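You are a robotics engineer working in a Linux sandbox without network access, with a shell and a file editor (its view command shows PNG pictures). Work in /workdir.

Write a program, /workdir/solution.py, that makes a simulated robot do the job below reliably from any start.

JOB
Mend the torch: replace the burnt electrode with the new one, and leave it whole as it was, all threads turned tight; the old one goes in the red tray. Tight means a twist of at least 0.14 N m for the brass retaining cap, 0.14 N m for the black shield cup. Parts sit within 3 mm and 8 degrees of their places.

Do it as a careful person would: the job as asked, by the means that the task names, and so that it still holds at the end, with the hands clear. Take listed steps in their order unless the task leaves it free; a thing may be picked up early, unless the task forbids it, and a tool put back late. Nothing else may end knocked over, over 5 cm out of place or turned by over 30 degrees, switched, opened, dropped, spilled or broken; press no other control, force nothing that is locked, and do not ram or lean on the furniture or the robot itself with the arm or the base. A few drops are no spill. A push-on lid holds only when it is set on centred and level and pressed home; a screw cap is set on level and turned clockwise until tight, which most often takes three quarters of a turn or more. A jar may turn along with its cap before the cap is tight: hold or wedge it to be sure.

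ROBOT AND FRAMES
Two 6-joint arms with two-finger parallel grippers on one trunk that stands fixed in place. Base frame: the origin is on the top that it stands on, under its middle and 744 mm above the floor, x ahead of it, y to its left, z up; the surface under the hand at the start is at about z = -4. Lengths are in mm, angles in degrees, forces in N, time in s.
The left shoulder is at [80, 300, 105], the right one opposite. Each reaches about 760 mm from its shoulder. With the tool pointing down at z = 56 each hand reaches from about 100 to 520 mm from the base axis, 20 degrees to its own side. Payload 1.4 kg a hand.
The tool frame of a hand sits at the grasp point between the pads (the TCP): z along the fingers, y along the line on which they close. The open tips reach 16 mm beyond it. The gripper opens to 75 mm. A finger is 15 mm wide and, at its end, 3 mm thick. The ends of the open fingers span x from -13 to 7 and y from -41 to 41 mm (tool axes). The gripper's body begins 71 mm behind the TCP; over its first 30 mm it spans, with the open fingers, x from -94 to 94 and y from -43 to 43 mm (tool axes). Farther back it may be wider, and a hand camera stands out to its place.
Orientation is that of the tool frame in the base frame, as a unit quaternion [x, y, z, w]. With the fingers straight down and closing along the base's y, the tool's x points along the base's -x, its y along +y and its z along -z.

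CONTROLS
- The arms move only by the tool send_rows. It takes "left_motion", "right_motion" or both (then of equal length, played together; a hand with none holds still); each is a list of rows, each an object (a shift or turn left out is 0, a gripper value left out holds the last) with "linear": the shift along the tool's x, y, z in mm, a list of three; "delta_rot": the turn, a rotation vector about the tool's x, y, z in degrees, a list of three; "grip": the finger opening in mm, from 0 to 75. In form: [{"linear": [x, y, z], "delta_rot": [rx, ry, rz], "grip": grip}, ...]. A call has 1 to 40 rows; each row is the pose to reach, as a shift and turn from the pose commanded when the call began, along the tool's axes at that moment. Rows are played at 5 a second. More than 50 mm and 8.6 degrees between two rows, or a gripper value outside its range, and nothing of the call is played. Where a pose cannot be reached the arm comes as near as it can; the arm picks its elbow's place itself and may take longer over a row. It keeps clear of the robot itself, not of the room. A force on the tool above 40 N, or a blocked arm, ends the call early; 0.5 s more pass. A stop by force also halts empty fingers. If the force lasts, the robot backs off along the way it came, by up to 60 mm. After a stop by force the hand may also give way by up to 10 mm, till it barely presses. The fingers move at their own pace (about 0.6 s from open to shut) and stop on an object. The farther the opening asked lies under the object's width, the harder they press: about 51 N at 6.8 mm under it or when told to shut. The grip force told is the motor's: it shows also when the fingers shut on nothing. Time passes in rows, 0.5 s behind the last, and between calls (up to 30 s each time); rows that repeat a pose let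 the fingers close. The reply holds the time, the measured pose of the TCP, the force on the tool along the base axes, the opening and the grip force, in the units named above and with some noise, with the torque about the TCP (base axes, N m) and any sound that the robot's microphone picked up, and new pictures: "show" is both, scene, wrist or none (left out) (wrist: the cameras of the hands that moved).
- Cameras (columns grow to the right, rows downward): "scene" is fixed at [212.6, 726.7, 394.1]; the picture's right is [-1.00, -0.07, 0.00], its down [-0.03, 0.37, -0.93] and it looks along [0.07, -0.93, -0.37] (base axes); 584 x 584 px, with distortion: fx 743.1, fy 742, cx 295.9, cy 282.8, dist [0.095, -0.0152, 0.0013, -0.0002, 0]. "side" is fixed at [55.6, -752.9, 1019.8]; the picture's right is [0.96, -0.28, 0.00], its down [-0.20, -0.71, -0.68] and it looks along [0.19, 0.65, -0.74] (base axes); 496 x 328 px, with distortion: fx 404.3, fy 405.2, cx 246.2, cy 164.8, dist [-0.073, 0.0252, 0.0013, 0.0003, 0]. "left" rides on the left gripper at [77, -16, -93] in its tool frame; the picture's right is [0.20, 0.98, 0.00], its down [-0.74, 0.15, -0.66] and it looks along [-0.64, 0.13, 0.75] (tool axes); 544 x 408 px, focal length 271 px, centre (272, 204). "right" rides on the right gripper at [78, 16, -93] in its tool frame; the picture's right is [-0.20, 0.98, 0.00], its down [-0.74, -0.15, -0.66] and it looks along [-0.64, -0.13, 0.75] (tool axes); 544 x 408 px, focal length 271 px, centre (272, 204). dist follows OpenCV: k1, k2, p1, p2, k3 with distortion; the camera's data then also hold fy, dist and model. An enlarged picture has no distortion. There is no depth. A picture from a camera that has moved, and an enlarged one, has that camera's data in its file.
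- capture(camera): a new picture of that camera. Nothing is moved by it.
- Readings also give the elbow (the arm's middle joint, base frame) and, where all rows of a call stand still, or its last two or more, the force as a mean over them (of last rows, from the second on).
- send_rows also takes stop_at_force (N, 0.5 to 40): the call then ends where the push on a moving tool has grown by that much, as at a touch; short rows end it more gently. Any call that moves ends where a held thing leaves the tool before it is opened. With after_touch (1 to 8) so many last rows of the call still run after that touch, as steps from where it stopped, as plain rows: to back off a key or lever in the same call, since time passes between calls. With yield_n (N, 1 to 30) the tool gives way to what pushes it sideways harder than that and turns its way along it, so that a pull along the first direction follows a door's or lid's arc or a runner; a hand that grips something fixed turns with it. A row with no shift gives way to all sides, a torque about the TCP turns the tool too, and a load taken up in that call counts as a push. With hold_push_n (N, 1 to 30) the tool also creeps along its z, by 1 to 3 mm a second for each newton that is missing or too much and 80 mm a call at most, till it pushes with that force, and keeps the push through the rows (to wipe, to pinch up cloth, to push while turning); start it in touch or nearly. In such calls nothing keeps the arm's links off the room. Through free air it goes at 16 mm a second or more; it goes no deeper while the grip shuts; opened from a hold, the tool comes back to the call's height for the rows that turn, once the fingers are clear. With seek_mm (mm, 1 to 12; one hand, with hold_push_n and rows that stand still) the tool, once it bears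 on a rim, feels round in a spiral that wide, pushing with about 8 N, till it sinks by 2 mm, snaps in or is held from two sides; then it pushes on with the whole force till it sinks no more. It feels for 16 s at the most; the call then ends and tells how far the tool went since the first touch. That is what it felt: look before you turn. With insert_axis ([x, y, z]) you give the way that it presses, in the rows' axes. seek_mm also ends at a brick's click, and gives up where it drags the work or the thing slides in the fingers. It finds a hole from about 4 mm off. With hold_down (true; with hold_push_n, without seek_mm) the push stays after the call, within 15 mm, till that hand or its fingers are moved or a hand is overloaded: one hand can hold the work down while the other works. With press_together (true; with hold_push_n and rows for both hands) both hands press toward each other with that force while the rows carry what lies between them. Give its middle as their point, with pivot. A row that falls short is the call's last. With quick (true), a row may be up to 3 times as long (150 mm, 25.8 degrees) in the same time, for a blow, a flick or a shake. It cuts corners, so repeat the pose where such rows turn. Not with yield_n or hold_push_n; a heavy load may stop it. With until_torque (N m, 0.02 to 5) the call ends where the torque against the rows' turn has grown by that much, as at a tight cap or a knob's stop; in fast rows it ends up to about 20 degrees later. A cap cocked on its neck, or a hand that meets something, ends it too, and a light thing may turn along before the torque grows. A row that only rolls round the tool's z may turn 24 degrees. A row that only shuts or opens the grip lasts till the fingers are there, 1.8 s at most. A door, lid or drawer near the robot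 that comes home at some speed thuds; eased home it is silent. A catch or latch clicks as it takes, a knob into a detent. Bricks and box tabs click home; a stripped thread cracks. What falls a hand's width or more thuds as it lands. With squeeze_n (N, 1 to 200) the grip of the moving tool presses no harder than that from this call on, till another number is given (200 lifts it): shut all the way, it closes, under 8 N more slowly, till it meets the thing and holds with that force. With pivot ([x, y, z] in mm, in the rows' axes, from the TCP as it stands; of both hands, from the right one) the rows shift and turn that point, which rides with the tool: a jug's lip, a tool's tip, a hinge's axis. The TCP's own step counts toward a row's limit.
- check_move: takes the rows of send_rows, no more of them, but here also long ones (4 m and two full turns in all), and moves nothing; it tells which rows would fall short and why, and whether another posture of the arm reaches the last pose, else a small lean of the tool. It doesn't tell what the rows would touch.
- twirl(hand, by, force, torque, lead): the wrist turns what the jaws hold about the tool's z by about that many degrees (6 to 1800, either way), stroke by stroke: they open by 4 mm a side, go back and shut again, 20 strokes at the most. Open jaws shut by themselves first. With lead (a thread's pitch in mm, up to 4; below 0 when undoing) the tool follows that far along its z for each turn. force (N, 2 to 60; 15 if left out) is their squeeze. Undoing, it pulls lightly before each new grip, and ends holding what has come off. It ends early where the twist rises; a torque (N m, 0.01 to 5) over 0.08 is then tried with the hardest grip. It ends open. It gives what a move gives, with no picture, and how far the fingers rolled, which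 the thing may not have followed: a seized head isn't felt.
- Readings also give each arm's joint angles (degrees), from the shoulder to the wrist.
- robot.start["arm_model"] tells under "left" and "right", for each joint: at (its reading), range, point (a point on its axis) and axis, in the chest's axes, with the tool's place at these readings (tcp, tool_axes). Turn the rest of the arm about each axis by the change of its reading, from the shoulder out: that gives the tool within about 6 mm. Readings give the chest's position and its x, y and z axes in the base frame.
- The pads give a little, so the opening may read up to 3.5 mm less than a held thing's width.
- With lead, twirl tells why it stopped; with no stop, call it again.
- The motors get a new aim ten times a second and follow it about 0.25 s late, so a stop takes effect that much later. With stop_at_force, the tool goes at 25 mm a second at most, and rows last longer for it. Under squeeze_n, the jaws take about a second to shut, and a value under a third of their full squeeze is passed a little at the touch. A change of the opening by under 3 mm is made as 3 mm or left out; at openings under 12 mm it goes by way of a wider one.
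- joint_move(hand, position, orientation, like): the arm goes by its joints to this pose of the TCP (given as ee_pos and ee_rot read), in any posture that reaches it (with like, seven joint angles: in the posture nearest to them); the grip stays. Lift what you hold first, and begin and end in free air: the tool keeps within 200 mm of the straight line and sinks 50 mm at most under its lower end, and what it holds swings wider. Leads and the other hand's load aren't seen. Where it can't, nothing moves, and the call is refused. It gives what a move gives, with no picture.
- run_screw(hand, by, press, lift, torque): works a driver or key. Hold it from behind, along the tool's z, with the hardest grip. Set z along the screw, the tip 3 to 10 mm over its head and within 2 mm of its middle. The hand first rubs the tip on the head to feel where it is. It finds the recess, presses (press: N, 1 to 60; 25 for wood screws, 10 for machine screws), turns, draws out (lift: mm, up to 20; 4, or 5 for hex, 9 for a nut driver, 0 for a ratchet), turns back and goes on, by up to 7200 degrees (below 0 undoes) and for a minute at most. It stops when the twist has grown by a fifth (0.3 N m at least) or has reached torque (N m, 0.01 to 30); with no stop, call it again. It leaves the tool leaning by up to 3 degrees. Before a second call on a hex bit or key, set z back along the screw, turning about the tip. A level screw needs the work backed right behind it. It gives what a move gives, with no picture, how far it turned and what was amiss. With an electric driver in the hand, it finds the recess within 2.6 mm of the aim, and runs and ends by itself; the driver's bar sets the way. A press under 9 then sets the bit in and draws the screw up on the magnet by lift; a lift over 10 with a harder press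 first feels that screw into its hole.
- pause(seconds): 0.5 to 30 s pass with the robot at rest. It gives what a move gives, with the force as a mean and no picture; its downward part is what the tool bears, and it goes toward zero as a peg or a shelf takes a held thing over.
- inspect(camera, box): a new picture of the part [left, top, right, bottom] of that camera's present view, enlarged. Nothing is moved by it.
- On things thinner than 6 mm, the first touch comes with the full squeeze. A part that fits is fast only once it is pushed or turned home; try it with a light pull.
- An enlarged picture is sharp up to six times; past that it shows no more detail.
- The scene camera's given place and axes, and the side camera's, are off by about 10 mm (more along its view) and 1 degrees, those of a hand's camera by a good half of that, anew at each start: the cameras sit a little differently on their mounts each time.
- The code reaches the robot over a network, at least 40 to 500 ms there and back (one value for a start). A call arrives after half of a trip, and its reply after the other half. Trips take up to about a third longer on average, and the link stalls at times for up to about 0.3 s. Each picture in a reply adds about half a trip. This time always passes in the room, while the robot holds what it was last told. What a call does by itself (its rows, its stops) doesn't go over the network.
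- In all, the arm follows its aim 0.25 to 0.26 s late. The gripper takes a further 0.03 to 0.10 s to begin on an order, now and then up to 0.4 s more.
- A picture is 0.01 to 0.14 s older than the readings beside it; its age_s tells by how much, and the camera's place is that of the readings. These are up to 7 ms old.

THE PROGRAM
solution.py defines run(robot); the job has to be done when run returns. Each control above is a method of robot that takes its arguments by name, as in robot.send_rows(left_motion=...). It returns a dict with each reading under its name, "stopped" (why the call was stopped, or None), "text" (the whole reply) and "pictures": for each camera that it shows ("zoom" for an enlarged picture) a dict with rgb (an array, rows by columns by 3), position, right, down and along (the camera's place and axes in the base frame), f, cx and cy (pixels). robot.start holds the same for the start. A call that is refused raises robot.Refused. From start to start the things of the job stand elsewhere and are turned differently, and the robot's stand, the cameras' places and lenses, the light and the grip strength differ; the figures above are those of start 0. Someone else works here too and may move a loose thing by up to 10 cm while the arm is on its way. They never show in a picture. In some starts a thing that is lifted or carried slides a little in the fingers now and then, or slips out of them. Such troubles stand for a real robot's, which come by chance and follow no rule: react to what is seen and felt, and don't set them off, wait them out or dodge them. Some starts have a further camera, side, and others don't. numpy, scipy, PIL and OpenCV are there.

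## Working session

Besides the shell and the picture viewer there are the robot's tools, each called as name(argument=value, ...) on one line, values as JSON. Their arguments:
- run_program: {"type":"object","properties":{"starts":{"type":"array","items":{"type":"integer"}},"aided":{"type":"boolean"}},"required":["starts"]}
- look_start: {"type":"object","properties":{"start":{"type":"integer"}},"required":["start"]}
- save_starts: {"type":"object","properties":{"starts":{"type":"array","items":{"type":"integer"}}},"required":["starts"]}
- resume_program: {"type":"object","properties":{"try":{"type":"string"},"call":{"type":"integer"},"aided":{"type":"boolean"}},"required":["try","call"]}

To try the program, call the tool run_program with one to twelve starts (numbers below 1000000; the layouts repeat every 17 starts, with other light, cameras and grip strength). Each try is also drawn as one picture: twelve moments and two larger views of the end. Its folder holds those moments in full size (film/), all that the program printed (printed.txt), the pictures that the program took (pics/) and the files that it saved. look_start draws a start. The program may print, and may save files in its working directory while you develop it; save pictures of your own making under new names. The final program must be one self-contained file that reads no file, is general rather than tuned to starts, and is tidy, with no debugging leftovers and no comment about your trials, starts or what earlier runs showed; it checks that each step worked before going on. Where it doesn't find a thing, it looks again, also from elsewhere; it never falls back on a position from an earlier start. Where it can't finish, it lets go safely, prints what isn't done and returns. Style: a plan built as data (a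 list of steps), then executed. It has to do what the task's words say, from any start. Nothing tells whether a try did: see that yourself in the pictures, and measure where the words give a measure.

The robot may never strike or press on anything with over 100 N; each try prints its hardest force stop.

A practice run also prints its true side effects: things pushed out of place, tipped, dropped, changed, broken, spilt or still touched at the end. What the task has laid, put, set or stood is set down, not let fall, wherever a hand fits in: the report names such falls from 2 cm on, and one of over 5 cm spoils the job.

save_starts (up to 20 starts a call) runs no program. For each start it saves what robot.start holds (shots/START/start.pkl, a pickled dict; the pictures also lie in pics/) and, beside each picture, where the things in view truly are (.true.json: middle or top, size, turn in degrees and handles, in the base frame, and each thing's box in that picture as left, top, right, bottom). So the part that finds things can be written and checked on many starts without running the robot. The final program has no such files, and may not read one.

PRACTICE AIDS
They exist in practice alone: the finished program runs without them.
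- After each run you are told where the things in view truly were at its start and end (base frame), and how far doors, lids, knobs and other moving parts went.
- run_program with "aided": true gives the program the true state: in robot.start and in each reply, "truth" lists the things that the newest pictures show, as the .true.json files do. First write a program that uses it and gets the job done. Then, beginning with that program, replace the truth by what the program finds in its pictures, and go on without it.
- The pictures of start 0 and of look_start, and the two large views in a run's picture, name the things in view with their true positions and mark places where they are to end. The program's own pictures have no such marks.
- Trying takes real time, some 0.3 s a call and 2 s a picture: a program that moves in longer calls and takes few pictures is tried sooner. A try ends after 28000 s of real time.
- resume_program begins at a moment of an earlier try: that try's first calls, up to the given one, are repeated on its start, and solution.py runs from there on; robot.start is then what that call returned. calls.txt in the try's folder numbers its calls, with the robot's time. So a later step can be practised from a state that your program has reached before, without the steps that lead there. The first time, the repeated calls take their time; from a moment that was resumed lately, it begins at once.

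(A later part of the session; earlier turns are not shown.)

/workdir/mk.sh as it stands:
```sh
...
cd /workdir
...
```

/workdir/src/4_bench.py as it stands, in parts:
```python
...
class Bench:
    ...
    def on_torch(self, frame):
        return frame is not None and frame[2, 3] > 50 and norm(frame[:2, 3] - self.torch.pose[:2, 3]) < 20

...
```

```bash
        gaps = np.r_[self.gaps(obstacles, tool, part.opening), self.gaps(obstacles, hover, part.opening)]
        sight = np.linspace(to_world(tool, arm.model.true_mount[:3, 3]), to_world(frame, part.middle), 10)[1:7]
        room = np.minimum(joints - arm.chain.low, arm.chain.high - joints).min()
        return (max(0, 18 - gaps.min()) / 3 + 5 * np.log1p(np.sum(gaps <= 0))
                + max(0, 12 - obstacles.query(sight)[0].min()) / 3 + max(0, 10 - room) / 2
                + abs(joints[5]) / 60 + ((arm.distance(tool[:3, 3]) - 280) / 120) ** 2)

    def grasps(self, arm, part, frame):
        """Poses of the tool that grip the part across its axis, each with a cost for its slant."""
        point = to_world(frame, UP * part.hold)
        if abs(frame[2, 2]) > 0.95:
            slants = [(arm.heading(point) + heading, pitch, abs(pitch - 20) / 10)
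                      for heading in range(-90, 91, 30) for pitch in (10, 20, 30)]
        else:
            slants = [(bearing(frame[:3, 2] * side), pitch * side, (lean(frame) + pitch) / 20)
                      for side in (1, -1) for pitch in (-35, -20, 0, 30)]
        for heading, pitch, cost in slants:
            rotation = aim(heading, pitch)
            tool = pose(rotation, point - rotation @ PAD)
            yield shifted(tool, UP * np.clip(1.2 - lowest_point(tool, part.opening), 0, 4)), cost

    def placing(self, arm, part, grasp, frame, obstacles):
        """The least cost, and the tool's pose, to bring a part in that grasp to that pose in any heading."""
        tool = frame @ inv(grasp)
        ahead = arm.heading(frame[:3, 3]) - bearing(np.cross(tool[:3, 1], UP))
        options = []
        for heading in range(-120, 121, 30):
            change = np.r_[UP * (ahead + heading), 0, 0, 0]
            turned = displaced(frame, change, part.middle)
            tool = turned @ inv(grasp)
            options.append((self.cost(arm, part, turned, tool, obstacles), turned))
        return min(options, key=lambda option: option[0])

    def free_place(self, arm, part):
        """A place on the table with room for the part and the hand, near the torch and out of the way."""
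        obstacles = self.obstacles(part)
        places = self.table.data[::3]
        room = cKDTree(obstacles.data[:, :2]).query(places[:, :2])[0] - part.radius
        reach = norm(places - arm.shoulder, axis=1)
        costs = (np.maximum(45 - room, 0) / 4 + norm((places - self.torch.centre)[:, :2], axis=1) / 60
                 + (np.maximum(abs(reach - 290) - 80, 0) / 20) ** 2 + 99 * (room < 15))
        for other in self.parts:
            if other is not part and other.pose is not None and not self.on_torch(other.pose):
                costs += np.maximum(75 + part.height / 2 - norm((places - other.centre)[:, :2], axis=1), 0) / 20
        options = []
        for _ in range(8):
            place = places[np.argmin(costs)]
            frame = pose(LEVEL, place)
            ease = min(self.cost(arm, part, frame, tool, obstacles) for tool, slant in self.grasps(arm, part, frame)
                       if not slant)
            options.append((costs.min() + ease, frame))
            costs += 99 * (norm(places - place, axis=1) < 30)
        return min(options, key=lambda option: option[0])[1]

    def choose_grasp(self, part, target=None):
        """The best arm and tool pose to take the part, such that it can then be brought to the target."""
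        obstacles, options = self.obstacles(part), []
        for arm in self.arms:
            onward = {}
            for tool, slant in self.grasps(arm, part, part.pose):
                cost = slant + self.cost(arm, part, part.pose, tool, obstacles)
                if cost < np.inf and target is not None:
                    grasp = inv(tool) @ part.pose
                    key = round(np.degrees(np.arctan2(grasp[0, 2], grasp[2, 2])) / 5)
                    if key not in onward:
                        onward[key] = self.placing(arm, part, grasp, target, obstacles)[0]
                    cost += onward[key]
                options.append((cost, arm, tool))
        return min(options, key=lambda option: option[0])

    # Handling.

    def track(self, arm, part, views):
        """Measures a part again as the hand closes in on it."""
        if self.on_torch(part.pose):
            fit = self.measure_on_torch(arm, part, part.pose)
        else:
            views.append(self.look(arm, part.centre, max(part.radius, part.height / 2) + 18))
            slack = STANDING if lean(part.pose) < 8 else FALLEN
            fit = self.measure(part, views[-1:], part.pose, slack)
            if len(views) > 1 and fit.quality > 0.45:
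                fit = self.measure(part, views, fit.pose, slack, search=1)
        if fit.quality < 0.45:
            part.astray = True
            raise Setback(f'the {part.name} is not where it was')
        part.pose = fit.pose

    def pick(self, part, target=None):
        """Takes the part up and returns the arm that holds it."""
        for arm in self.arms:
            if arm.load is part:
                return arm
        cost, arm, tool = self.choose_grasp(part, target)
        if cost == np.inf:
            raise Setback(f'the {part.name} cannot be gripped where it is')
        offset, views = tool[:3, 3] - to_world(part.pose, UP * part.hold), []
        self.bring(arm, self.hover(part, part.pose, tool), part.opening)
        for within in (3.0, 0.5)[self.on_torch(part.pose):]:
            self.track(arm, part, views)
            tool = pose(tool[:3, :3], to_world(part.pose, UP * part.hold) + offset)
            arm.move(shifted(tool, UP * 6 * (within > 1)), within)
        arm.shut(part, CARRY_SQUEEZE)
        grasp = inv(arm.tool) @ part.pose
        grasp = displaced(grasp, np.r_[turn_vector(swing(grasp[:3, 2], unit(grasp[:3, 2] * [1, 0, 1]))),
                                       0, -to_world(grasp, UP * part.hold)[1], 0], UP * part.hold)
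        arm.load, arm.grasp = part, grasp
        lift = self.hover(part, part.pose, tool)[2, 3] - tool[2, 3]
        lifted = arm.push(shifted(arm.model.tool(arm.goal), UP * lift), pace=6)
        self.check_load(arm)
        if not lifted:
            arm.release(part.opening)
            raise Setback(f'the {part.name} does not come up')
        return arm

    @staticmethod
    def check_load(arm):
        part = arm.load
        if not arm.holds(part):
            arm.load, part.astray = None, True
            raise Setback(f'the {part.name} has left the fingers')
        part.pose = arm.tool @ arm.grasp

    def carry(self, arm, target):
        """Brings the load over the target; returns the target in the heading that suits the arm."""
        part = arm.load
        cost, target = self.placing(arm, part, arm.grasp, target, self.obstacles(part))
        if cost == np.inf:
            raise Setback(f'the {part.name} cannot be brought to its place')
        self.bring(arm, self.hover(part, target, target @ inv(arm.grasp)))
        self.check_load(arm)
        return target

    def let_go(self, arm):
        part = arm.load
        self.check_load(arm)
        arm.release(part.opening)
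        arm.move(self.hover(part, part.pose, arm.tool))

    def set_down(self, arm, target):
        """Sets the load down on the table or in the tray and sees that it stays there."""
        part = arm.load
        fit = self.measure(part, [self.look(arm, part.centre, part.height / 2 + 18)], part.pose, LOOSE)
        if fit.quality > 0.45 and norm(difference(fit.pose, part.pose, part.middle)[3:]) > 3:
            arm.grasp = inv(arm.tool) @ fit.pose
        tool = target @ inv(arm.grasp)
        arm.move(shifted(tool, 9 * UP))
        arm.lower(tool)
        self.let_go(arm)
        self.track(arm, part, [])

    def locate(self, part):
        """Makes sure that the part's pose is known, looking on the torch first if it went astray."""
        if not part.astray and part.pose is not None:
            return
        last, arm = part.pose, self.nearest_arm(self.torch.centre)
        if last is not None and self.face(arm, self.torch.centre, 0, 20, 0, 40, 160):
            fit = self.measure_on_torch(arm, part, self.seat(part))
            part.pose = fit.pose if fit.quality > 0.55 else last
            part.astray = fit.quality <= 0.55
        if part.astray or part.pose is None:
            self.search(part)
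        part.astray = False

    # Threads.

    def thread_tool(self, arm, part, roll, rise=0.0):
        place = self.seat(part, screwed=True)[:3, 3] + UP * (part.hold + PAD[2] + rise)
        return pose(aim(arm.heading(place), 0, roll), place)

    def straddle(self, part):
        """Brings the open fingers of the better placed arm straight down round a threaded part."""
        arm = min(self.arms, key=lambda arm: (not arm.solve(self.thread_tool(arm, part, 0, 3))[1],
                                              arm.distance(self.torch.centre)))
        tool = self.thread_tool(arm, part, 0)
        self.bring(arm, shifted(tool, UP * (self.stack_top(None) + CLEARANCE + 16 - tool[2, 3])), part.opening)
        arm.move(arm.model.tool(arm.solve(tool)[0]))
        return arm

    def roll(self, arm, part, start, end, rise=(0, 0), **options):
        count = int(abs(end - start) / 7.5) + 2
        return arm.follow([self.thread_tool(arm, part, *step)
                           for step in np.linspace((start, rise[0]), (end, rise[1]), count)], **options)

    def present_roll(self, arm):
        return bearing(aim(arm.heading(self.torch.centre), 0).T @ arm.model.tool(arm.goal)[:3, 0])

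    def regrip(self, arm, part, roll, squeeze):
        arm.release(part.opening)
        arm.goal = arm.joints
        if not self.roll(arm, part, self.present_roll(arm), roll):
            raise Setback(f'the open fingers met something round the {part.name}')
        arm.move(self.thread_tool(arm, part, roll), within=1.0)
        arm.shut(part, squeeze)

    def leave_thread(self, arm, part):
        """Lets go, draws back and returns how far over its screwed-down place the part is."""
        arm.release(part.opening)
        self.roll(arm, part, self.present_roll(arm), 0)
        place = to_world(self.torch.pose, UP * (self.stack_top(None) + CLEARANCE + 16))
        arm.move(pose(aim(arm.heading(place), 20), place))
        self.track(arm, part, [])
        return part.pose[2, 3] - part.seat

    def unscrew(self, part):
        arm = self.straddle(part)
        lead, free = LEAD * 2 * STROKE / 360, False
        for _ in range(10):
            self.regrip(arm, part, STROKE, 35)
            self.roll(arm, part, STROKE, -STROKE, (0, lead))
            held, height = arm.model.tool(arm.goal), arm.tool[2, 3]
            arm.push(shifted(held, 6 * UP), pace=3)
            free = arm.tool[2, 3] - height > 4
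            arm.push(held, pace=3)
            if free:
                break
        part.pose = self.seat(part)
        if self.leave_thread(arm, part) < part.thread - 1.5 or not free:
            raise Setback(f'the {part.name} is still on its thread')

    def wrench(self, arm, part):
        """Turns on by degrees with a firm grip; tells whether the twist reached the aim."""
        self.regrip(arm, part, -60, 45)
        rest = arm.twist
        for roll in np.arange(-59, -45):
            arm.push(self.thread_tool(arm, part, roll))
            if abs(arm.twist - rest) > TIGHT:
                arm.push(self.thread_tool(arm, part, roll - 2))
                return True
        return False

    def tighten(self, part):
        arm = self.straddle(part)
        lead, tight = LEAD * 2 * STROKE / 360, False
        for stroke in range(10):
            self.regrip(arm, part, -STROKE, 18)
            ran = self.roll(arm, part, -STROKE, STROKE, (-1.2, -1.2 - lead), until_torque=0.15)
            tight = (not ran or stroke >= 5) and self.wrench(arm, part)
            if tight:
                break
        part.pose = self.seat(part, screwed=True)
        if self.leave_thread(arm, part) > 1.5 or not tight:
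            raise Setback(f'the {part.name} is not screwed down tight')

    # Moving parts.

    def set_aside(self, part):
        self.locate(part)
        if self.on_torch(part.pose) or any(arm.load for arm in self.arms):
            arm = self.pick(part)
            self.set_down(arm, self.carry(arm, self.free_place(arm, part)))

    def in_tray(self, part):
        return (abs(to_local(self.tray.pose, part.centre)) < (48, 33, 30)).all()

    def discard(self, part):
        if not any(arm.load for arm in self.arms):
            self.locate(part)
            self.search(self.tray)
        if not self.in_tray(part):
            target = pose(LEVEL, np.r_[self.tray.centre[:2], 4])
            arm = self.pick(part, target)
            self.set_down(arm, self.carry(arm, target))

    def seated(self, part, fit):
        miss = fit.pose[:3, 3] - self.seat(part)[:3, 3]
        return fit.quality > 0.4 and norm(miss[:2]) < 2.5 and abs(miss[2]) < 1.8 and lean(fit.pose) < 7

    def mount(self, part):
        seat = self.seat(part)
        self.locate(part)
        arm = self.pick(part, seat)
        seat = self.carry(arm, seat)
        mouth = self.stack_top(part) - seat[2, 3]
        for miss in [0 * UP, 0 * UP] + [1.5 * toward(heading) for heading in (0, 180, 90, 270)]:
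            arm.move(shifted(seat @ inv(arm.grasp), UP * (mouth + 12)))
            self.check_load(arm)
            fit = self.measure_on_torch(arm, part, part.pose)
            if fit.quality > 0.4:
                arm.grasp = inv(arm.tool) @ fit.pose
            tool = shifted(seat @ inv(arm.grasp), miss)
            arm.move(shifted(tool, UP * (mouth + 6)), within=0.7)
            arm.move(shifted(tool, UP * (mouth + 2.5)), within=0.7)
            arm.lower(tool)
            self.check_load(arm)
            if self.seated(part, self.measure_on_torch(arm, part, part.pose)):
                break
            arm.push(shifted(arm.model.tool(arm.goal), UP * (tool[2, 3] + mouth + 10 - arm.tool[2, 3])), pace=6)
        else:
            raise Setback(f'the {part.name} does not go onto its seat')
        self.let_go(arm)
        fit = self.measure_on_torch(arm, part, seat)
        if not self.seated(part, fit):
            part.astray = True
            raise Setback(f'the {part.name} did not stay on its seat')

    def finish(self):
        for arm in self.arms:
            self.rest(arm)

    def recover(self):
        """Draws an empty hand back from whatever it was doing."""
        for arm in self.arms:
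            if arm not in self.resting and not arm.load:
                arm.release(min(75, arm.opening + 12))
                arm.goal = arm.joints
                arm.sweep([self.raised(arm, arm.tool, height) for height in np.linspace(arm.tool[2, 3], 175, 4)[1:]])


PLAN = [
    ('look over the table', Job.survey, None),
    ('calibrate the left arm', Job.calibrate, 'left'),
    ('calibrate the right arm', Job.calibrate, 'right'),
    ('map the table', Job.map_table, None),
    ('find the tray', Job.search, 'tray'),
    ('find the new electrode', Job.search, 'new'),
    ('unscrew the shield cup', Job.unscrew, 'cup'),
    ('set the shield cup aside', Job.set_aside, 'cup'),
    ('unscrew the retaining cap', Job.unscrew, 'cap'),
    ('set the retaining cap aside', Job.set_aside, 'cap'),
    ('set the nozzle aside', Job.set_aside, 'nozzle'),
    ('set the swirl ring aside', Job.set_aside, 'ring'),
    ('put the burnt electrode in the tray', Job.discard, 'burnt'),
    ('put the new electrode in', Job.mount, 'new'),
    ('put the swirl ring on', Job.mount, 'ring'),
    ('put the nozzle on', Job.mount, 'nozzle'),
    ('put the retaining cap on', Job.mount, 'cap'),
    ('tighten the retaining cap', Job.tighten, 'cap'),
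    ('put the shield cup on', Job.mount, 'cup'),
    ('tighten the shield cup', Job.tighten, 'cup'),
    ('take the hands clear', Job.finish, None),
]


def run(robot):
    job = Job(robot)
    subjects = {**job.things, **{arm.hand: arm for arm in job.arms}}
    for done, (text, step, subject) in enumerate(PLAN):
        for _ in range(TRIES):
            try:
                step(job, *([subjects[subject]] if subject else []))
                break
            except (Setback, robot.Refused) as trouble:
                print(f'While trying to {text}: {trouble}')
                job.recover()
        else:
            print('Not done:', '; '.join(text for text, _, _ in PLAN[done:]))
            return
    print('The torch is mended.')
E
python3 - <<'E'
s=open('/workdir/src/1_geometry.py').read()
s=s.replace("        self.width = 2 * self.radius\n","        self.width, self.astray = 2 * self.radius, False\n")
open('/workdir/src/1_geometry.py','w').write(s)
s=open('/workdir/src/4_bench.py').read()
s=s.replace('''        return cKDTree(np.vstack([self.clutter] + [to_world(thing.pose, thing.cloud) for thing in self.known(*but)]))
''','''        clouds = [self.clutter]
        for thing in self.known(*but):
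            hollow = (abs(thing.cloud[:, :2]) < (48, 33)).all(axis=1) & (thing is self.tray)
            clouds.append(to_world(thing.pose, thing.cloud[~hollow]))
        return cKDTree(np.vstack(clouds))
''')
open('/workdir/src/4_bench.py','w').write(s)
E
cat > dev/hook.py <<'E'


# ======================= development hook (not part of the final program)
import pickle as _pk, time as _time, traceback as _tb, builtins as _bi
np.set_printoptions(precision=1, suppress=True, linewidth=220)
_S = dict(log=[], rec=[], truth={}, n=0, fits=0, job=None, clock=0, depth=0, t0=None, img={})
def _L(*a):
    _S['log'].append('[%d %.0fs] ' % (_S['n'], _S['clock']) + ' ' * _S['depth'] + ' '.join(('%.2f' % x if isinstance(x, (float, np.floating)) else str(x)) for x in a))
def print(*a): _L('!!', *a); _S.setdefault('out', []).append('[%d] ' % _S['n'] + ' '.join(map(str, a))[:110])
class _Rob:
    def __init__(s, r): s.r = r; s.start = r.start; s.Refused = r.Refused; s.note(r.start)
    def note(s, rep):
        for t in rep.get('truth') or []:
            if 'centre' not in t: continue
            _S['truth'][t['name']] = (t, _S['n'])
            if t['name'] == 'black shield cup' and _S['t0'] is None: _S['t0'] = t
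    def __getattr__(s, name):
        def call(**kw):
            _S['n'] += 1
            rep = getattr(s.r, name)(**kw); s.note(rep); _S['clock'] = rep.get('clock', _S['clock'])
            keep = dict(rep); keep['pictures'] = {k: {**p, 'rgb': None} for k, p in (rep.get('pictures') or {}).items()}
            for p in (rep.get('pictures') or {}).values(): p['n'] = _S['n']
            _S['rec'].append((name, {k: (v if 'motion' not in k else len(v)) for k, v in kw.items()}, keep))
            extra = [l for l in rep.get('text', '').split('\n') if l and not l.startswith(('left', 'right', 'chest', 'clock'))]
            if name == 'send_rows' and (rep['stopped'] or extra): _L('   ROBOT', rep['stopped'], str(extra)[:200])
            return rep
        return call
_NAMES = {'burnt electrode': 'burnt electrode', 'new electrode': 'new electrode', 'swirl ring': 'cream swirl ring', 'nozzle': 'copper torch nozzle', 'retaining cap': 'brass retaining cap', 'shield cup': 'black shield cup', 'red tray': 'red tray'}
def _rel(p): return np.array(p) - _S['job'].torch.pose[:3, 3]
def _true(thing):
    t, n = _S['truth'].get(_NAMES.get(thing.name), (None, 0)); t0 = _S['t0']
    if t is None or t0 is None: return ''
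    d = (bearing(_S['job'].torch.pose[:3, 0]) - t0['yaw'] + 90) % 180 - 90
    return 'TRUE@%d %s tilt %s' % (n, turn(UP * d) @ (np.array(t['centre']) - t0['centre']) + [0, 0, 96], t['tilt'])
def _draw(v, th, T, others):
    im = np.clip(v.rgb, 0, 255).astype(np.uint8)
    for c, P, N in v.outlines(th, T, others):
        for u, x in zip(v.project(P), v.edge_offsets(c, P, N, 1.3)): cv2.circle(im, tuple(int(round(a)) for a in u), 1, (0, 255, 255) if abs(x) < .6 else (255, 0, 255), -1)
    return im[::-1, ::-1]
def _wrap(cls, name, after=None, before=None):
    f = getattr(cls, name)
    def g(*a, **k):
        if before: before(*a, **k)
        r = f(*a, **k)
        if after: after(r, *a, **k)
        return r
    setattr(cls, name, g)
_wrap(View, '__init__', lambda r, s, p, g, c, h, *a: s.__dict__.update(n=p.get('n'), args=({**p, 'rgb': None}, g, c, h)))
def _save(s, th, views, T, **kw):
    others = s.known(th, s.tray) if th in s.things.values() else []
    _S.setdefault('meas', []).append(dict(thing=[k for k, t in {**s.things, 'whole torch': s.whole_torch}.items() if t is th][0], views=[(v.args, v.camera) for v in views], T=T, n=_S['n'],
        others={k: t.pose for k, t in s.things.items() if t in others}, **kw))
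def _m(f, s, th, views, guess, slack, **k):
    _L('measure', th.name, [v.n for v in views], 'q', f.quality, 'at', _rel(to_world(f.pose, th.middle)), 'lean', lean(f.pose), 'd', difference(f.pose, guess, th.middle), _true(th))
    _save(s, th, views, f.pose, guess=guess, slack=slack, q=f.quality)
_wrap(Bench, 'measure', _m)
_wrap(Bench, 'look', lambda v, s, *a, **k: _S.__setitem__('views', _S.get('views', [])[-1:] + [v]))
def _e(r, s, th, p):
    _L('examine', th.name, _rel(p), r, *([_rel(th.centre), 'lean', lean(th.pose)] if r else []), _true(th))
    _save(s, th, _S.get('views', []), th.pose if r else pose(LEVEL, p - th.middle), guess=None, slack=None, q=float(r))
_wrap(Bench, 'examine', _e)
def _lo(r, a, tool): _L('lower ->', r, 'F', a.force, 'side', difference(a.tool, tool)[3:5])
_wrap(Arm, 'lower', _lo)
_wrap(Arm, 'shut', lambda r, a, p, q: _L('shut', a.hand, p.name, a.opening, 'F', a.force) if q == CARRY_SQUEEZE else None)
def _mv(r, a, tool, within=3.0, **k):
    if within < 1: _L('move', _S['n'] - _S['n0'], 'calls, miss', difference(a.tool, tool))
_wrap(Arm, 'move', _mv, lambda *a, **k: _S.__setitem__('n0', _S['n']))
_wrap(Job, 'choose_grasp', lambda r, s, p, *a: _L('grasp', p.name, 'cost', r[0], r[1].hand, 'q', r[1].solve(r[2])[0], 'z', r[2][:3, 2]))
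_wrap(Job, 'carry', lambda r, s, a, t: _L('carried to', _rel(r[:3, 3]), 'q', a.joints))
_wrap(Job, 'wrench', lambda r, s, a, p: _L('wrench', r, [x[2][a.hand + '_wrist_torque'][2] for x in _S['rec'][_S['w0'] + 2:]]), lambda *a: _S.__setitem__('w0', len(_S['rec'])))
_wrap(Job, 'roll', lambda r, s, a, p, x, y, *z, **k: _L('stroke', r, 'roll', s.present_roll(a), 'z', a.tool[2, 3], 'F', a.force, 'M', a.twist, 'w', a.opening) if z else None)
_run = run
def run(robot):
    _wrap(Job, '__init__', lambda r, s, *a: _S.__setitem__('job', s))
    def logged(text, f):
        def g(job, *a):
            _S['depth'] = 0; _L('STEP', text, 'cpu %.0f' % _time.process_time()); _S['depth'] = 2
            r = f(job, *a)
            if a and isinstance(a[0], Arm):
                m = a[0].model; th = job.whole_torch
                res = np.array([difference(m.camera(q) @ S, th.pose, th.middle) for q, S, _ in m.sightings])
                _L('cal', len(res), 'rms*10', res.std(0) * 10, 'err', m.errors, 'tips', np.array([norm(to_local(m.true_mount, t)[:2] - u * to_local(m.true_mount, t)[2]) for t, u in m.tips]))
            return r
        return g
    PLAN[:] = [(t, logged(t, f), *a) for t, f, *a in PLAN][:_UPTO]
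    try: _run(_Rob(robot))
    except Exception: _L(_tb.format_exc()); _S.setdefault('out', []).append(_tb.format_exc()[-400:])
    finally:
        j = _S['job']
        open('log.txt', 'w').write('\n'.join(_S['log']) + '\n')
        _pk.dump(dict(rec=_S['rec'], meas=_S.get('meas'), start={**robot.start, 'pictures': None}, clutter=j.clutter.astype(np.float32), table=None if j.table is None else j.table.data, poses={k: t.pose for k, t in j.things.items()}, cal=[(a.model.mount, a.model.errors, a.gains) for a in j.arms]), open('log.pkl', 'wb'))
        _bi.print('\n'.join(_S.get('out', [])[-8:]))
E
cat > mk.sh <<'E'
# usage: mk.sh final | mk.sh [extra python line]
cd /workdir
cat src/[1-9]_*.py > solution.py
if [ "$1" != final ]; then cat dev/hook.py >> solution.py; echo "_UPTO = 99" >> solution.py; echo "$1" >> solution.py; fi
python3 -c "import solution"
E
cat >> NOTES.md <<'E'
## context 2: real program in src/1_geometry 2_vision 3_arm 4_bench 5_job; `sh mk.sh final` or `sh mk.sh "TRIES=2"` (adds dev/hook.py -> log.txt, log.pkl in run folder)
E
sh mk.sh "TRIES=2"; wc solution.py
```

```text
 1452  8470 73151 solution.py
```

run_program(starts=[3], aided=true)

```text
start 3: the program ran to its end; ended at 286 s after 136 calls; force stops 0; side effects: none; picture: runs/011_start3/film.png
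truly, at the start (base frame, mm): new electrode middle [149.0, -149.0, 20.0], turned 161.0 degrees; black shield cup middle [241.0, -51.0, 96.0], turned -103.0 degrees; red tray top [276.0, 95.0, 4.0], turned -103.0 degrees; blue inlet guide middle [372.0, 260.0, 18.0], turned 167.0 degrees; brass outlet guide middle [315.0, 278.0, 18.0], turned -13.0 degrees; yellow axle cap middle [235.0, 331.0, 8.0], turned 77.0 degrees; red pivot cap middle [249.0, 389.0, 8.0], turned 77.0 degrees; pressure roller middle [264.0, 453.0, 6.0], turned -103.0 degrees; feed drive leaflet middle [633.0, 411.0, 132.0], turned -103.0 degrees; red tray middle [276.0, 95.0, 12.0], turned -103.0 degrees; black roll knob middle [280.0, 521.0, 12.0], turned 77.0 degrees; torch leaflet middle [506.0, -16.0, 132.0], turned -108.0 degrees; square-bored drive roll middle [297.0, 594.0, 6.0], turned -103.0 degrees; pressure arm middle [400.0, 664.0, 19.0], turned -13.0 degrees
truly, at the end (base frame, mm): new electrode middle [149.0, -149.0, 20.0], turned 161.0 degrees; black shield cup middle [241.0, -51.0, 100.0], turned 17.0 degrees; red tray top [276.0, 95.0, 4.0], turned -103.0 degrees; yellow axle cap middle [235.0, 331.0, 8.0], turned 77.0 degrees; brass outlet guide middle [315.0, 278.0, 18.0], turned -13.0 degrees; red tray middle [276.0, 95.0, 12.0], turned -103.0 degrees; red pivot cap middle [249.0, 389.0, 8.0], turned 77.0 degrees; blue inlet guide middle [372.0, 260.0, 18.0], turned 167.0 degrees; pressure roller middle [264.0, 453.0, 6.0], turned -103.0 degrees; torch leaflet middle [506.0, -16.0, 132.0], turned -108.0 degrees; black roll knob middle [280.0, 521.0, 12.0], turned 77.0 degrees; square-bored drive roll middle [297.0, 594.0, 6.0], turned -103.0 degrees; feed drive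 leaflet middle [633.0, 411.0, 132.0], turned -103.0 degrees
^^^^^^^^^^^^^^^^^^^^^^^^^^^^^^^^^^^^^^
  File "solution.py", line 1436, in g
    r = f(job, *a)
  File "solution.py", line 1259, in set_aside
    arm = self.pick(part)
  File "solution.py", line 1108, in pick
    for within in (3.0, 0.5)[self.on_torch(part.pose):]:
                  ~~~~~~~~~~^^^^^^^^^^^^^^^^^^^^^^^^^^^
TypeError: slice indices must be integers or None or have an __index__ method
```

```bash
cd /workdir && wc -l src/*; cut -c1-230 runs/011_start3/log.txt | head -70; sed -i 's/return frame is not None and frame\[2, 3\] > 50 and norm(frame\[:2, 3\] - self.torch.pose\[:2, 3\]) < 20/return bool(frame is not None and frame[2, 3] > 50 and norm(frame[:2, 3] - self.torch.pose[:2, 3]) < 20)/' src/4_bench.py; sh mk.sh "TRIES=2"
```

```text
  240 src/1_geometry.py
  214 src/2_vision.py
  254 src/3_arm.py
  272 src/4_bench.py
  378 src/5_job.py
 1358 total
[0 0s] STEP look over the table cpu 0
[36 41s] STEP calibrate the left arm cpu 8
[39 55s]   measure torch [39] q 0.86 at [ 3.4 -1.7 70.3] lean 0.65 d [-0.2 -0.6  0.4  3.4 -1.7  5.4] 
[41 59s]   measure torch [41] q 0.86 at [ 3.1 -0.6 65.7] lean 1.13 d [ 0.1 -1.1  0.2  3.1 -0.6  0.8] 
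[43 62s]   measure torch [43] q 0.87 at [-0.2  0.7 63.6] lean 0.12 d [-0.1  0.1  0.  -0.2  0.7 -1.3] 
[45 66s]   measure torch [45] q 0.89 at [-2.2  1.  62.7] lean 0.43 d [ 0.3 -0.4 -0.1 -2.2  1.  -2.2] 
[47 69s]   measure torch [47] q 0.79 at [-1.  -0.2 65.5] lean 0.38 d [ 0.4 -0.   0.1 -1.  -0.2  0.6] 
[49 72s]   measure torch [49] q 0.77 at [-0.1  0.1 65.1] lean 0.09 d [-0.1 -0.   0.2 -0.1  0.1  0.2] 
[51 76s]   measure torch [51] q 0.79 at [-1.2  0.1 64.5] lean 0.38 d [ 0.   0.4 -0.2 -1.2  0.1 -0.4] 
[53 79s]   measure torch [53] q 0.78 at [ 0.4 -0.7 64.5] lean 0.03 d [ 0.   0.   0.1  0.4 -0.7 -0.4] 
[53 79s]   cal 8 rms*10 [0.7 1.1 1.1 4.7 2.4 1.3] err [ 0.6 -0.3 -1.6 15.8  4.1 -3.2  0.2 -1.9  0.4  1.  -0.9  2.  -0.  -0.2 -0.  -0.1 -0.1 -0.  -0.1 -0.8 -0.1  4.7 -4.1 -9.4] tips [0.1 0.1 0.3 1.4 0.1 1.5]
[53 79s] STEP calibrate the right arm cpu 11
[56 87s]   measure torch [56] q 0.78 at [ 6.4  9.8 74.9] lean 2.19 d [ 1.8 -1.3  0.8  6.4  9.8 10. ] 
[58 91s]   measure torch [58] q 0.82 at [-0.9  3.  66.6] lean 0.50 d [ 0.1 -0.5 -0.4 -0.9  3.   1.7] 
[60 95s]   measure torch [60] q 0.87 at [ 3.8 -1.7 64.8] lean 0.11 d [-0.1  0.1  0.   3.8 -1.7 -0.1] 
[62 97s]   measure torch [62] q 0.80 at [-0.9 -0.5 64.8] lean 0.06 d [-0.  -0.1 -0.1 -0.9 -0.5 -0.1] 
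[64 101s]   measure torch [64] q 0.85 at [ 0.3 -1.5 63.7] lean 0.41 d [-0.3  0.3 -0.1  0.3 -1.5 -1.2] 
[66 104s]   measure torch [66] q 0.79 at [ 0.1 -0.8 64.4] lean 0.24 d [-0.1  0.2 -0.2  0.1 -0.8 -0.5] 
[68 107s]   measure torch [68] q 0.83 at [ 0.3  0.4 64.8] lean 0.12 d [-0.1  0.1  0.   0.3  0.4 -0.1] 
[70 110s]   measure torch [70] q 0.80 at [-0.4  0.4 64.1] lean 0.25 d [-0.2  0.2  0.3 -0.4  0.4 -0.8] 
[72 114s]   measure torch [72] q 0.84 at [ 0.9 -0.6 64.7] lean 0.44 d [-0.4  0.2 -0.2  0.9 -0.6 -0.2] 
[74 117s]   measure torch [74] q 0.83 at [-0.5  0.3 64.9] lean 0.18 d [-0.   0.2  0.1 -0.5  0.3  0. ] 
[74 117s]   cal 10 rms*10 [1.  1.  1.3 4.7 3.  4.4] err [-0.3 -1.2 -2.4 -5.4  2.1 -3.6 -0.3 -0.   0.3  1.5 -1.8 -1.7 -0.  -0.1 -0.  -0.2 -0.3 -0.   0.2  0.2  0.4  1.9 -0.2 -2.8] tips [ 0.6 21.4  0.1  3. ]
[74 117s] STEP map the table cpu 15
[74 117s] STEP find the tray cpu 16
[79 130s]   examine red tray [ 40.4 144.7  12. ] True [ 42.  143.6  11.4] lean 2.58 TRUE@79 [ 41.3 144.3  12. ] tilt 0
[79 130s] STEP find the new electrode cpu 18
[84 145s]   examine new electrode [-96.6 -96.1  20. ] True [-95.6 -93.4  19.3] lean 0.28 TRUE@84 [-96.2 -93.9  20. ] tilt 0
[84 145s] STEP unscrew the shield cup cpu 22
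[91 166s]   stroke True roll -100.00 z 96.47 F [ 1.6 -0.5  0.1] M 0.01 w 46.80
[99 188s]   stroke True roll -100.00 z 97.33 F [-0.7 -1.1 -0.7] M -0.02 w 46.20
[106 209s]   stroke True roll -100.00 z 96.65 F [-0.1  1.4  2.7] M -0.02 w 45.70
[114 231s]   stroke True roll -100.00 z 96.87 F [1.6 0.  1.9] M -0.02 w 46.80
[121 252s]   stroke True roll -100.00 z 96.46 F [1.2 2.9 2.3] M -0.07 w 46.20
[128 273s]   stroke True roll -100.00 z 96.74 F [0.5 2.4 3.8] M 0.00 w 45.90
[135 284s]   measure shield cup [134, 135] q 0.76 at [ -0.8  -0.2 100.6] lean 0.46 d [-0.  -0.5 -0.4 -0.8 -0.2  0. ] TRUE@135 [  0.   0. 100.] tilt 0
[135 284s] STEP set the shield cup aside cpu 24
[135 284s]   grasp shield cup cost 0.05 right q [ 54.9  -2.4 111.2  49.   90.5   1.3] z [ 0.2  0.3 -0.9]
[136 286s]   Traceback (most recent call last):
  File "solution.py", line 1444, in run
    try: _run(_Rob(robot))
         ~~~~^^^^^^^^^^^^^
  File "solution.py", line 1350, in run
    step(job, *([subjects[subject]] if subject else []))
    ~~~~^^^^^^^^^^^^^^^^^^^^^^^^^^^^^^^^^^^^^^^^^^^^^^^^
  File "solution.py", line 1436, in g
    r = f(job, *a)
  File "solution.py", line 1259, in set_aside
    arm = self.pick(part)
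  File "solution.py", line 1108, in pick
    for within in (3.0, 0.5)[self.on_torch(part.pose):]:
                  ~~~~~~~~~~^^^^^^^^^^^^^^^^^^^^^^^^^^^
TypeError: slice indices must be integers or None or have an __index__ method
```

run_program(starts=[3,12], aided=true)

```text
start 3: the program ran to its end; ended at 490 s after 222 calls; force stops 0; side effects: none; picture: runs/012_start3/film.png
truly, at the start (base frame, mm): new electrode middle [149.0, -149.0, 20.0], turned 161.0 degrees; black shield cup middle [241.0, -51.0, 96.0], turned -103.0 degrees; red tray top [276.0, 95.0, 4.0], turned -103.0 degrees; blue inlet guide middle [372.0, 260.0, 18.0], turned 167.0 degrees; brass outlet guide middle [315.0, 278.0, 18.0], turned -13.0 degrees; yellow axle cap middle [235.0, 331.0, 8.0], turned 77.0 degrees; red pivot cap middle [249.0, 389.0, 8.0], turned 77.0 degrees; pressure roller middle [264.0, 453.0, 6.0], turned -103.0 degrees; feed drive leaflet middle [633.0, 411.0, 132.0], turned -103.0 degrees; red tray middle [276.0, 95.0, 12.0], turned -103.0 degrees; black roll knob middle [280.0, 521.0, 12.0], turned 77.0 degrees; torch leaflet middle [506.0, -16.0, 132.0], turned -108.0 degrees; square-bored drive roll middle [297.0, 594.0, 6.0], turned -103.0 degrees; pressure arm middle [400.0, 664.0, 19.0], turned -13.0 degrees
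truly, at the end (base frame, mm): new electrode middle [149.0, -149.0, 20.0], turned 161.0 degrees; copper torch nozzle middle [241.0, -51.0, 112.0], turned -103.0 degrees; brass retaining cap middle [241.0, -51.0, 98.0], turned -142.0 degrees; black shield cup middle [142.0, -32.0, 34.0], turned 37.0 degrees; red tray top [276.0, 95.0, 4.0], turned -103.0 degrees; yellow axle cap middle [235.0, 331.0, 8.0], turned 77.0 degrees; red tray middle [276.0, 95.0, 12.0], turned -103.0 degrees; brass outlet guide middle [315.0, 278.0, 18.0], turned -13.0 degrees; red pivot cap middle [249.0, 389.0, 8.0], turned 77.0 degrees; blue inlet guide middle [372.0, 260.0, 18.0], turned 167.0 degrees; pressure roller middle [264.0, 453.0, 6.0], turned -103.0 degrees; torch leaflet middle [506.0, -16.0, 132.0], turned -108.0 degrees; black roll knob middle [280.0, 521.0, 12.0], turned 77.0 degrees; square-bored drive roll middle [297.0, 594.0, 6.0], turned -103.0 degrees; feed drive leaflet middle [633.0, 411.0, 132.0], turned -103.0 degrees
[204] While trying to unscrew the retaining cap: the retaining cap is still on its thread
[220] While trying to unscrew the retaining cap: the retaining cap is still on its thread
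[222] Not done: unscrew the retaining cap; set the retaining cap aside; set the nozzle aside; set the swirl ring asi

start 12: the program ran to its end; ended at 1202 s after 624 calls; force stops 0; side effects: none; picture: runs/012_start12/film.png
truly, at the start (base frame, mm): new electrode middle [424.0, -98.0, 13.0], turned -86.0 degrees; black shield cup middle [314.0, -30.0, 89.0], turned -78.0 degrees; red tray top [283.0, 117.0, -3.0], turned -78.0 degrees; blue inlet guide middle [300.0, 307.0, 11.0], turned -168.0 degrees; brass outlet guide middle [241.0, 299.0, 11.0], turned 12.0 degrees; red tray middle [283.0, 117.0, 5.0], turned -78.0 degrees; feed drive leaflet middle [473.0, 554.0, 126.0], turned -78.0 degrees; torch leaflet middle [570.0, -80.0, 126.0], turned -84.0 degrees; red pivot cap middle [134.0, 372.0, 1.0], turned 102.0 degrees; pressure roller middle [121.0, 435.0, -1.0], turned -78.0 degrees
truly, at the end (base frame, mm): new electrode middle [314.0, -30.0, 85.0], turned -129.0 degrees; cream swirl ring middle [314.0, -30.0, 85.0], turned -80.0 degrees; copper torch nozzle middle [314.0, -30.0, 106.0], turned -80.0 degrees; brass retaining cap middle [314.0, -30.0, 88.0], turned 36.0 degrees; black shield cup middle [314.0, -30.0, 89.0], turned 40.0 degrees; burnt electrode middle [285.0, 116.0, 17.0], turned -35.0 degrees; red tray top [283.0, 117.0, -3.0], turned -78.0 degrees; brass outlet guide middle [241.0, 299.0, 11.0], turned 12.0 degrees; blue inlet guide middle [300.0, 307.0, 11.0], turned -168.0 degrees; red pivot cap middle [134.0, 372.0, 1.0], turned 102.0 degrees; pressure roller middle [121.0, 435.0, -1.0], turned -78.0 degrees; red tray middle [283.0, 117.0, 5.0], turned -78.0 degrees; black roll knob middle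 [107.0, 504.0, 5.0], turned 102.0 degrees; feed drive leaflet middle [473.0, 554.0, 126.0], turned -78.0 degrees; torch leaflet middle [570.0, -80.0, 126.0], turned -84.0 degrees
[624] The torch is mended.
```

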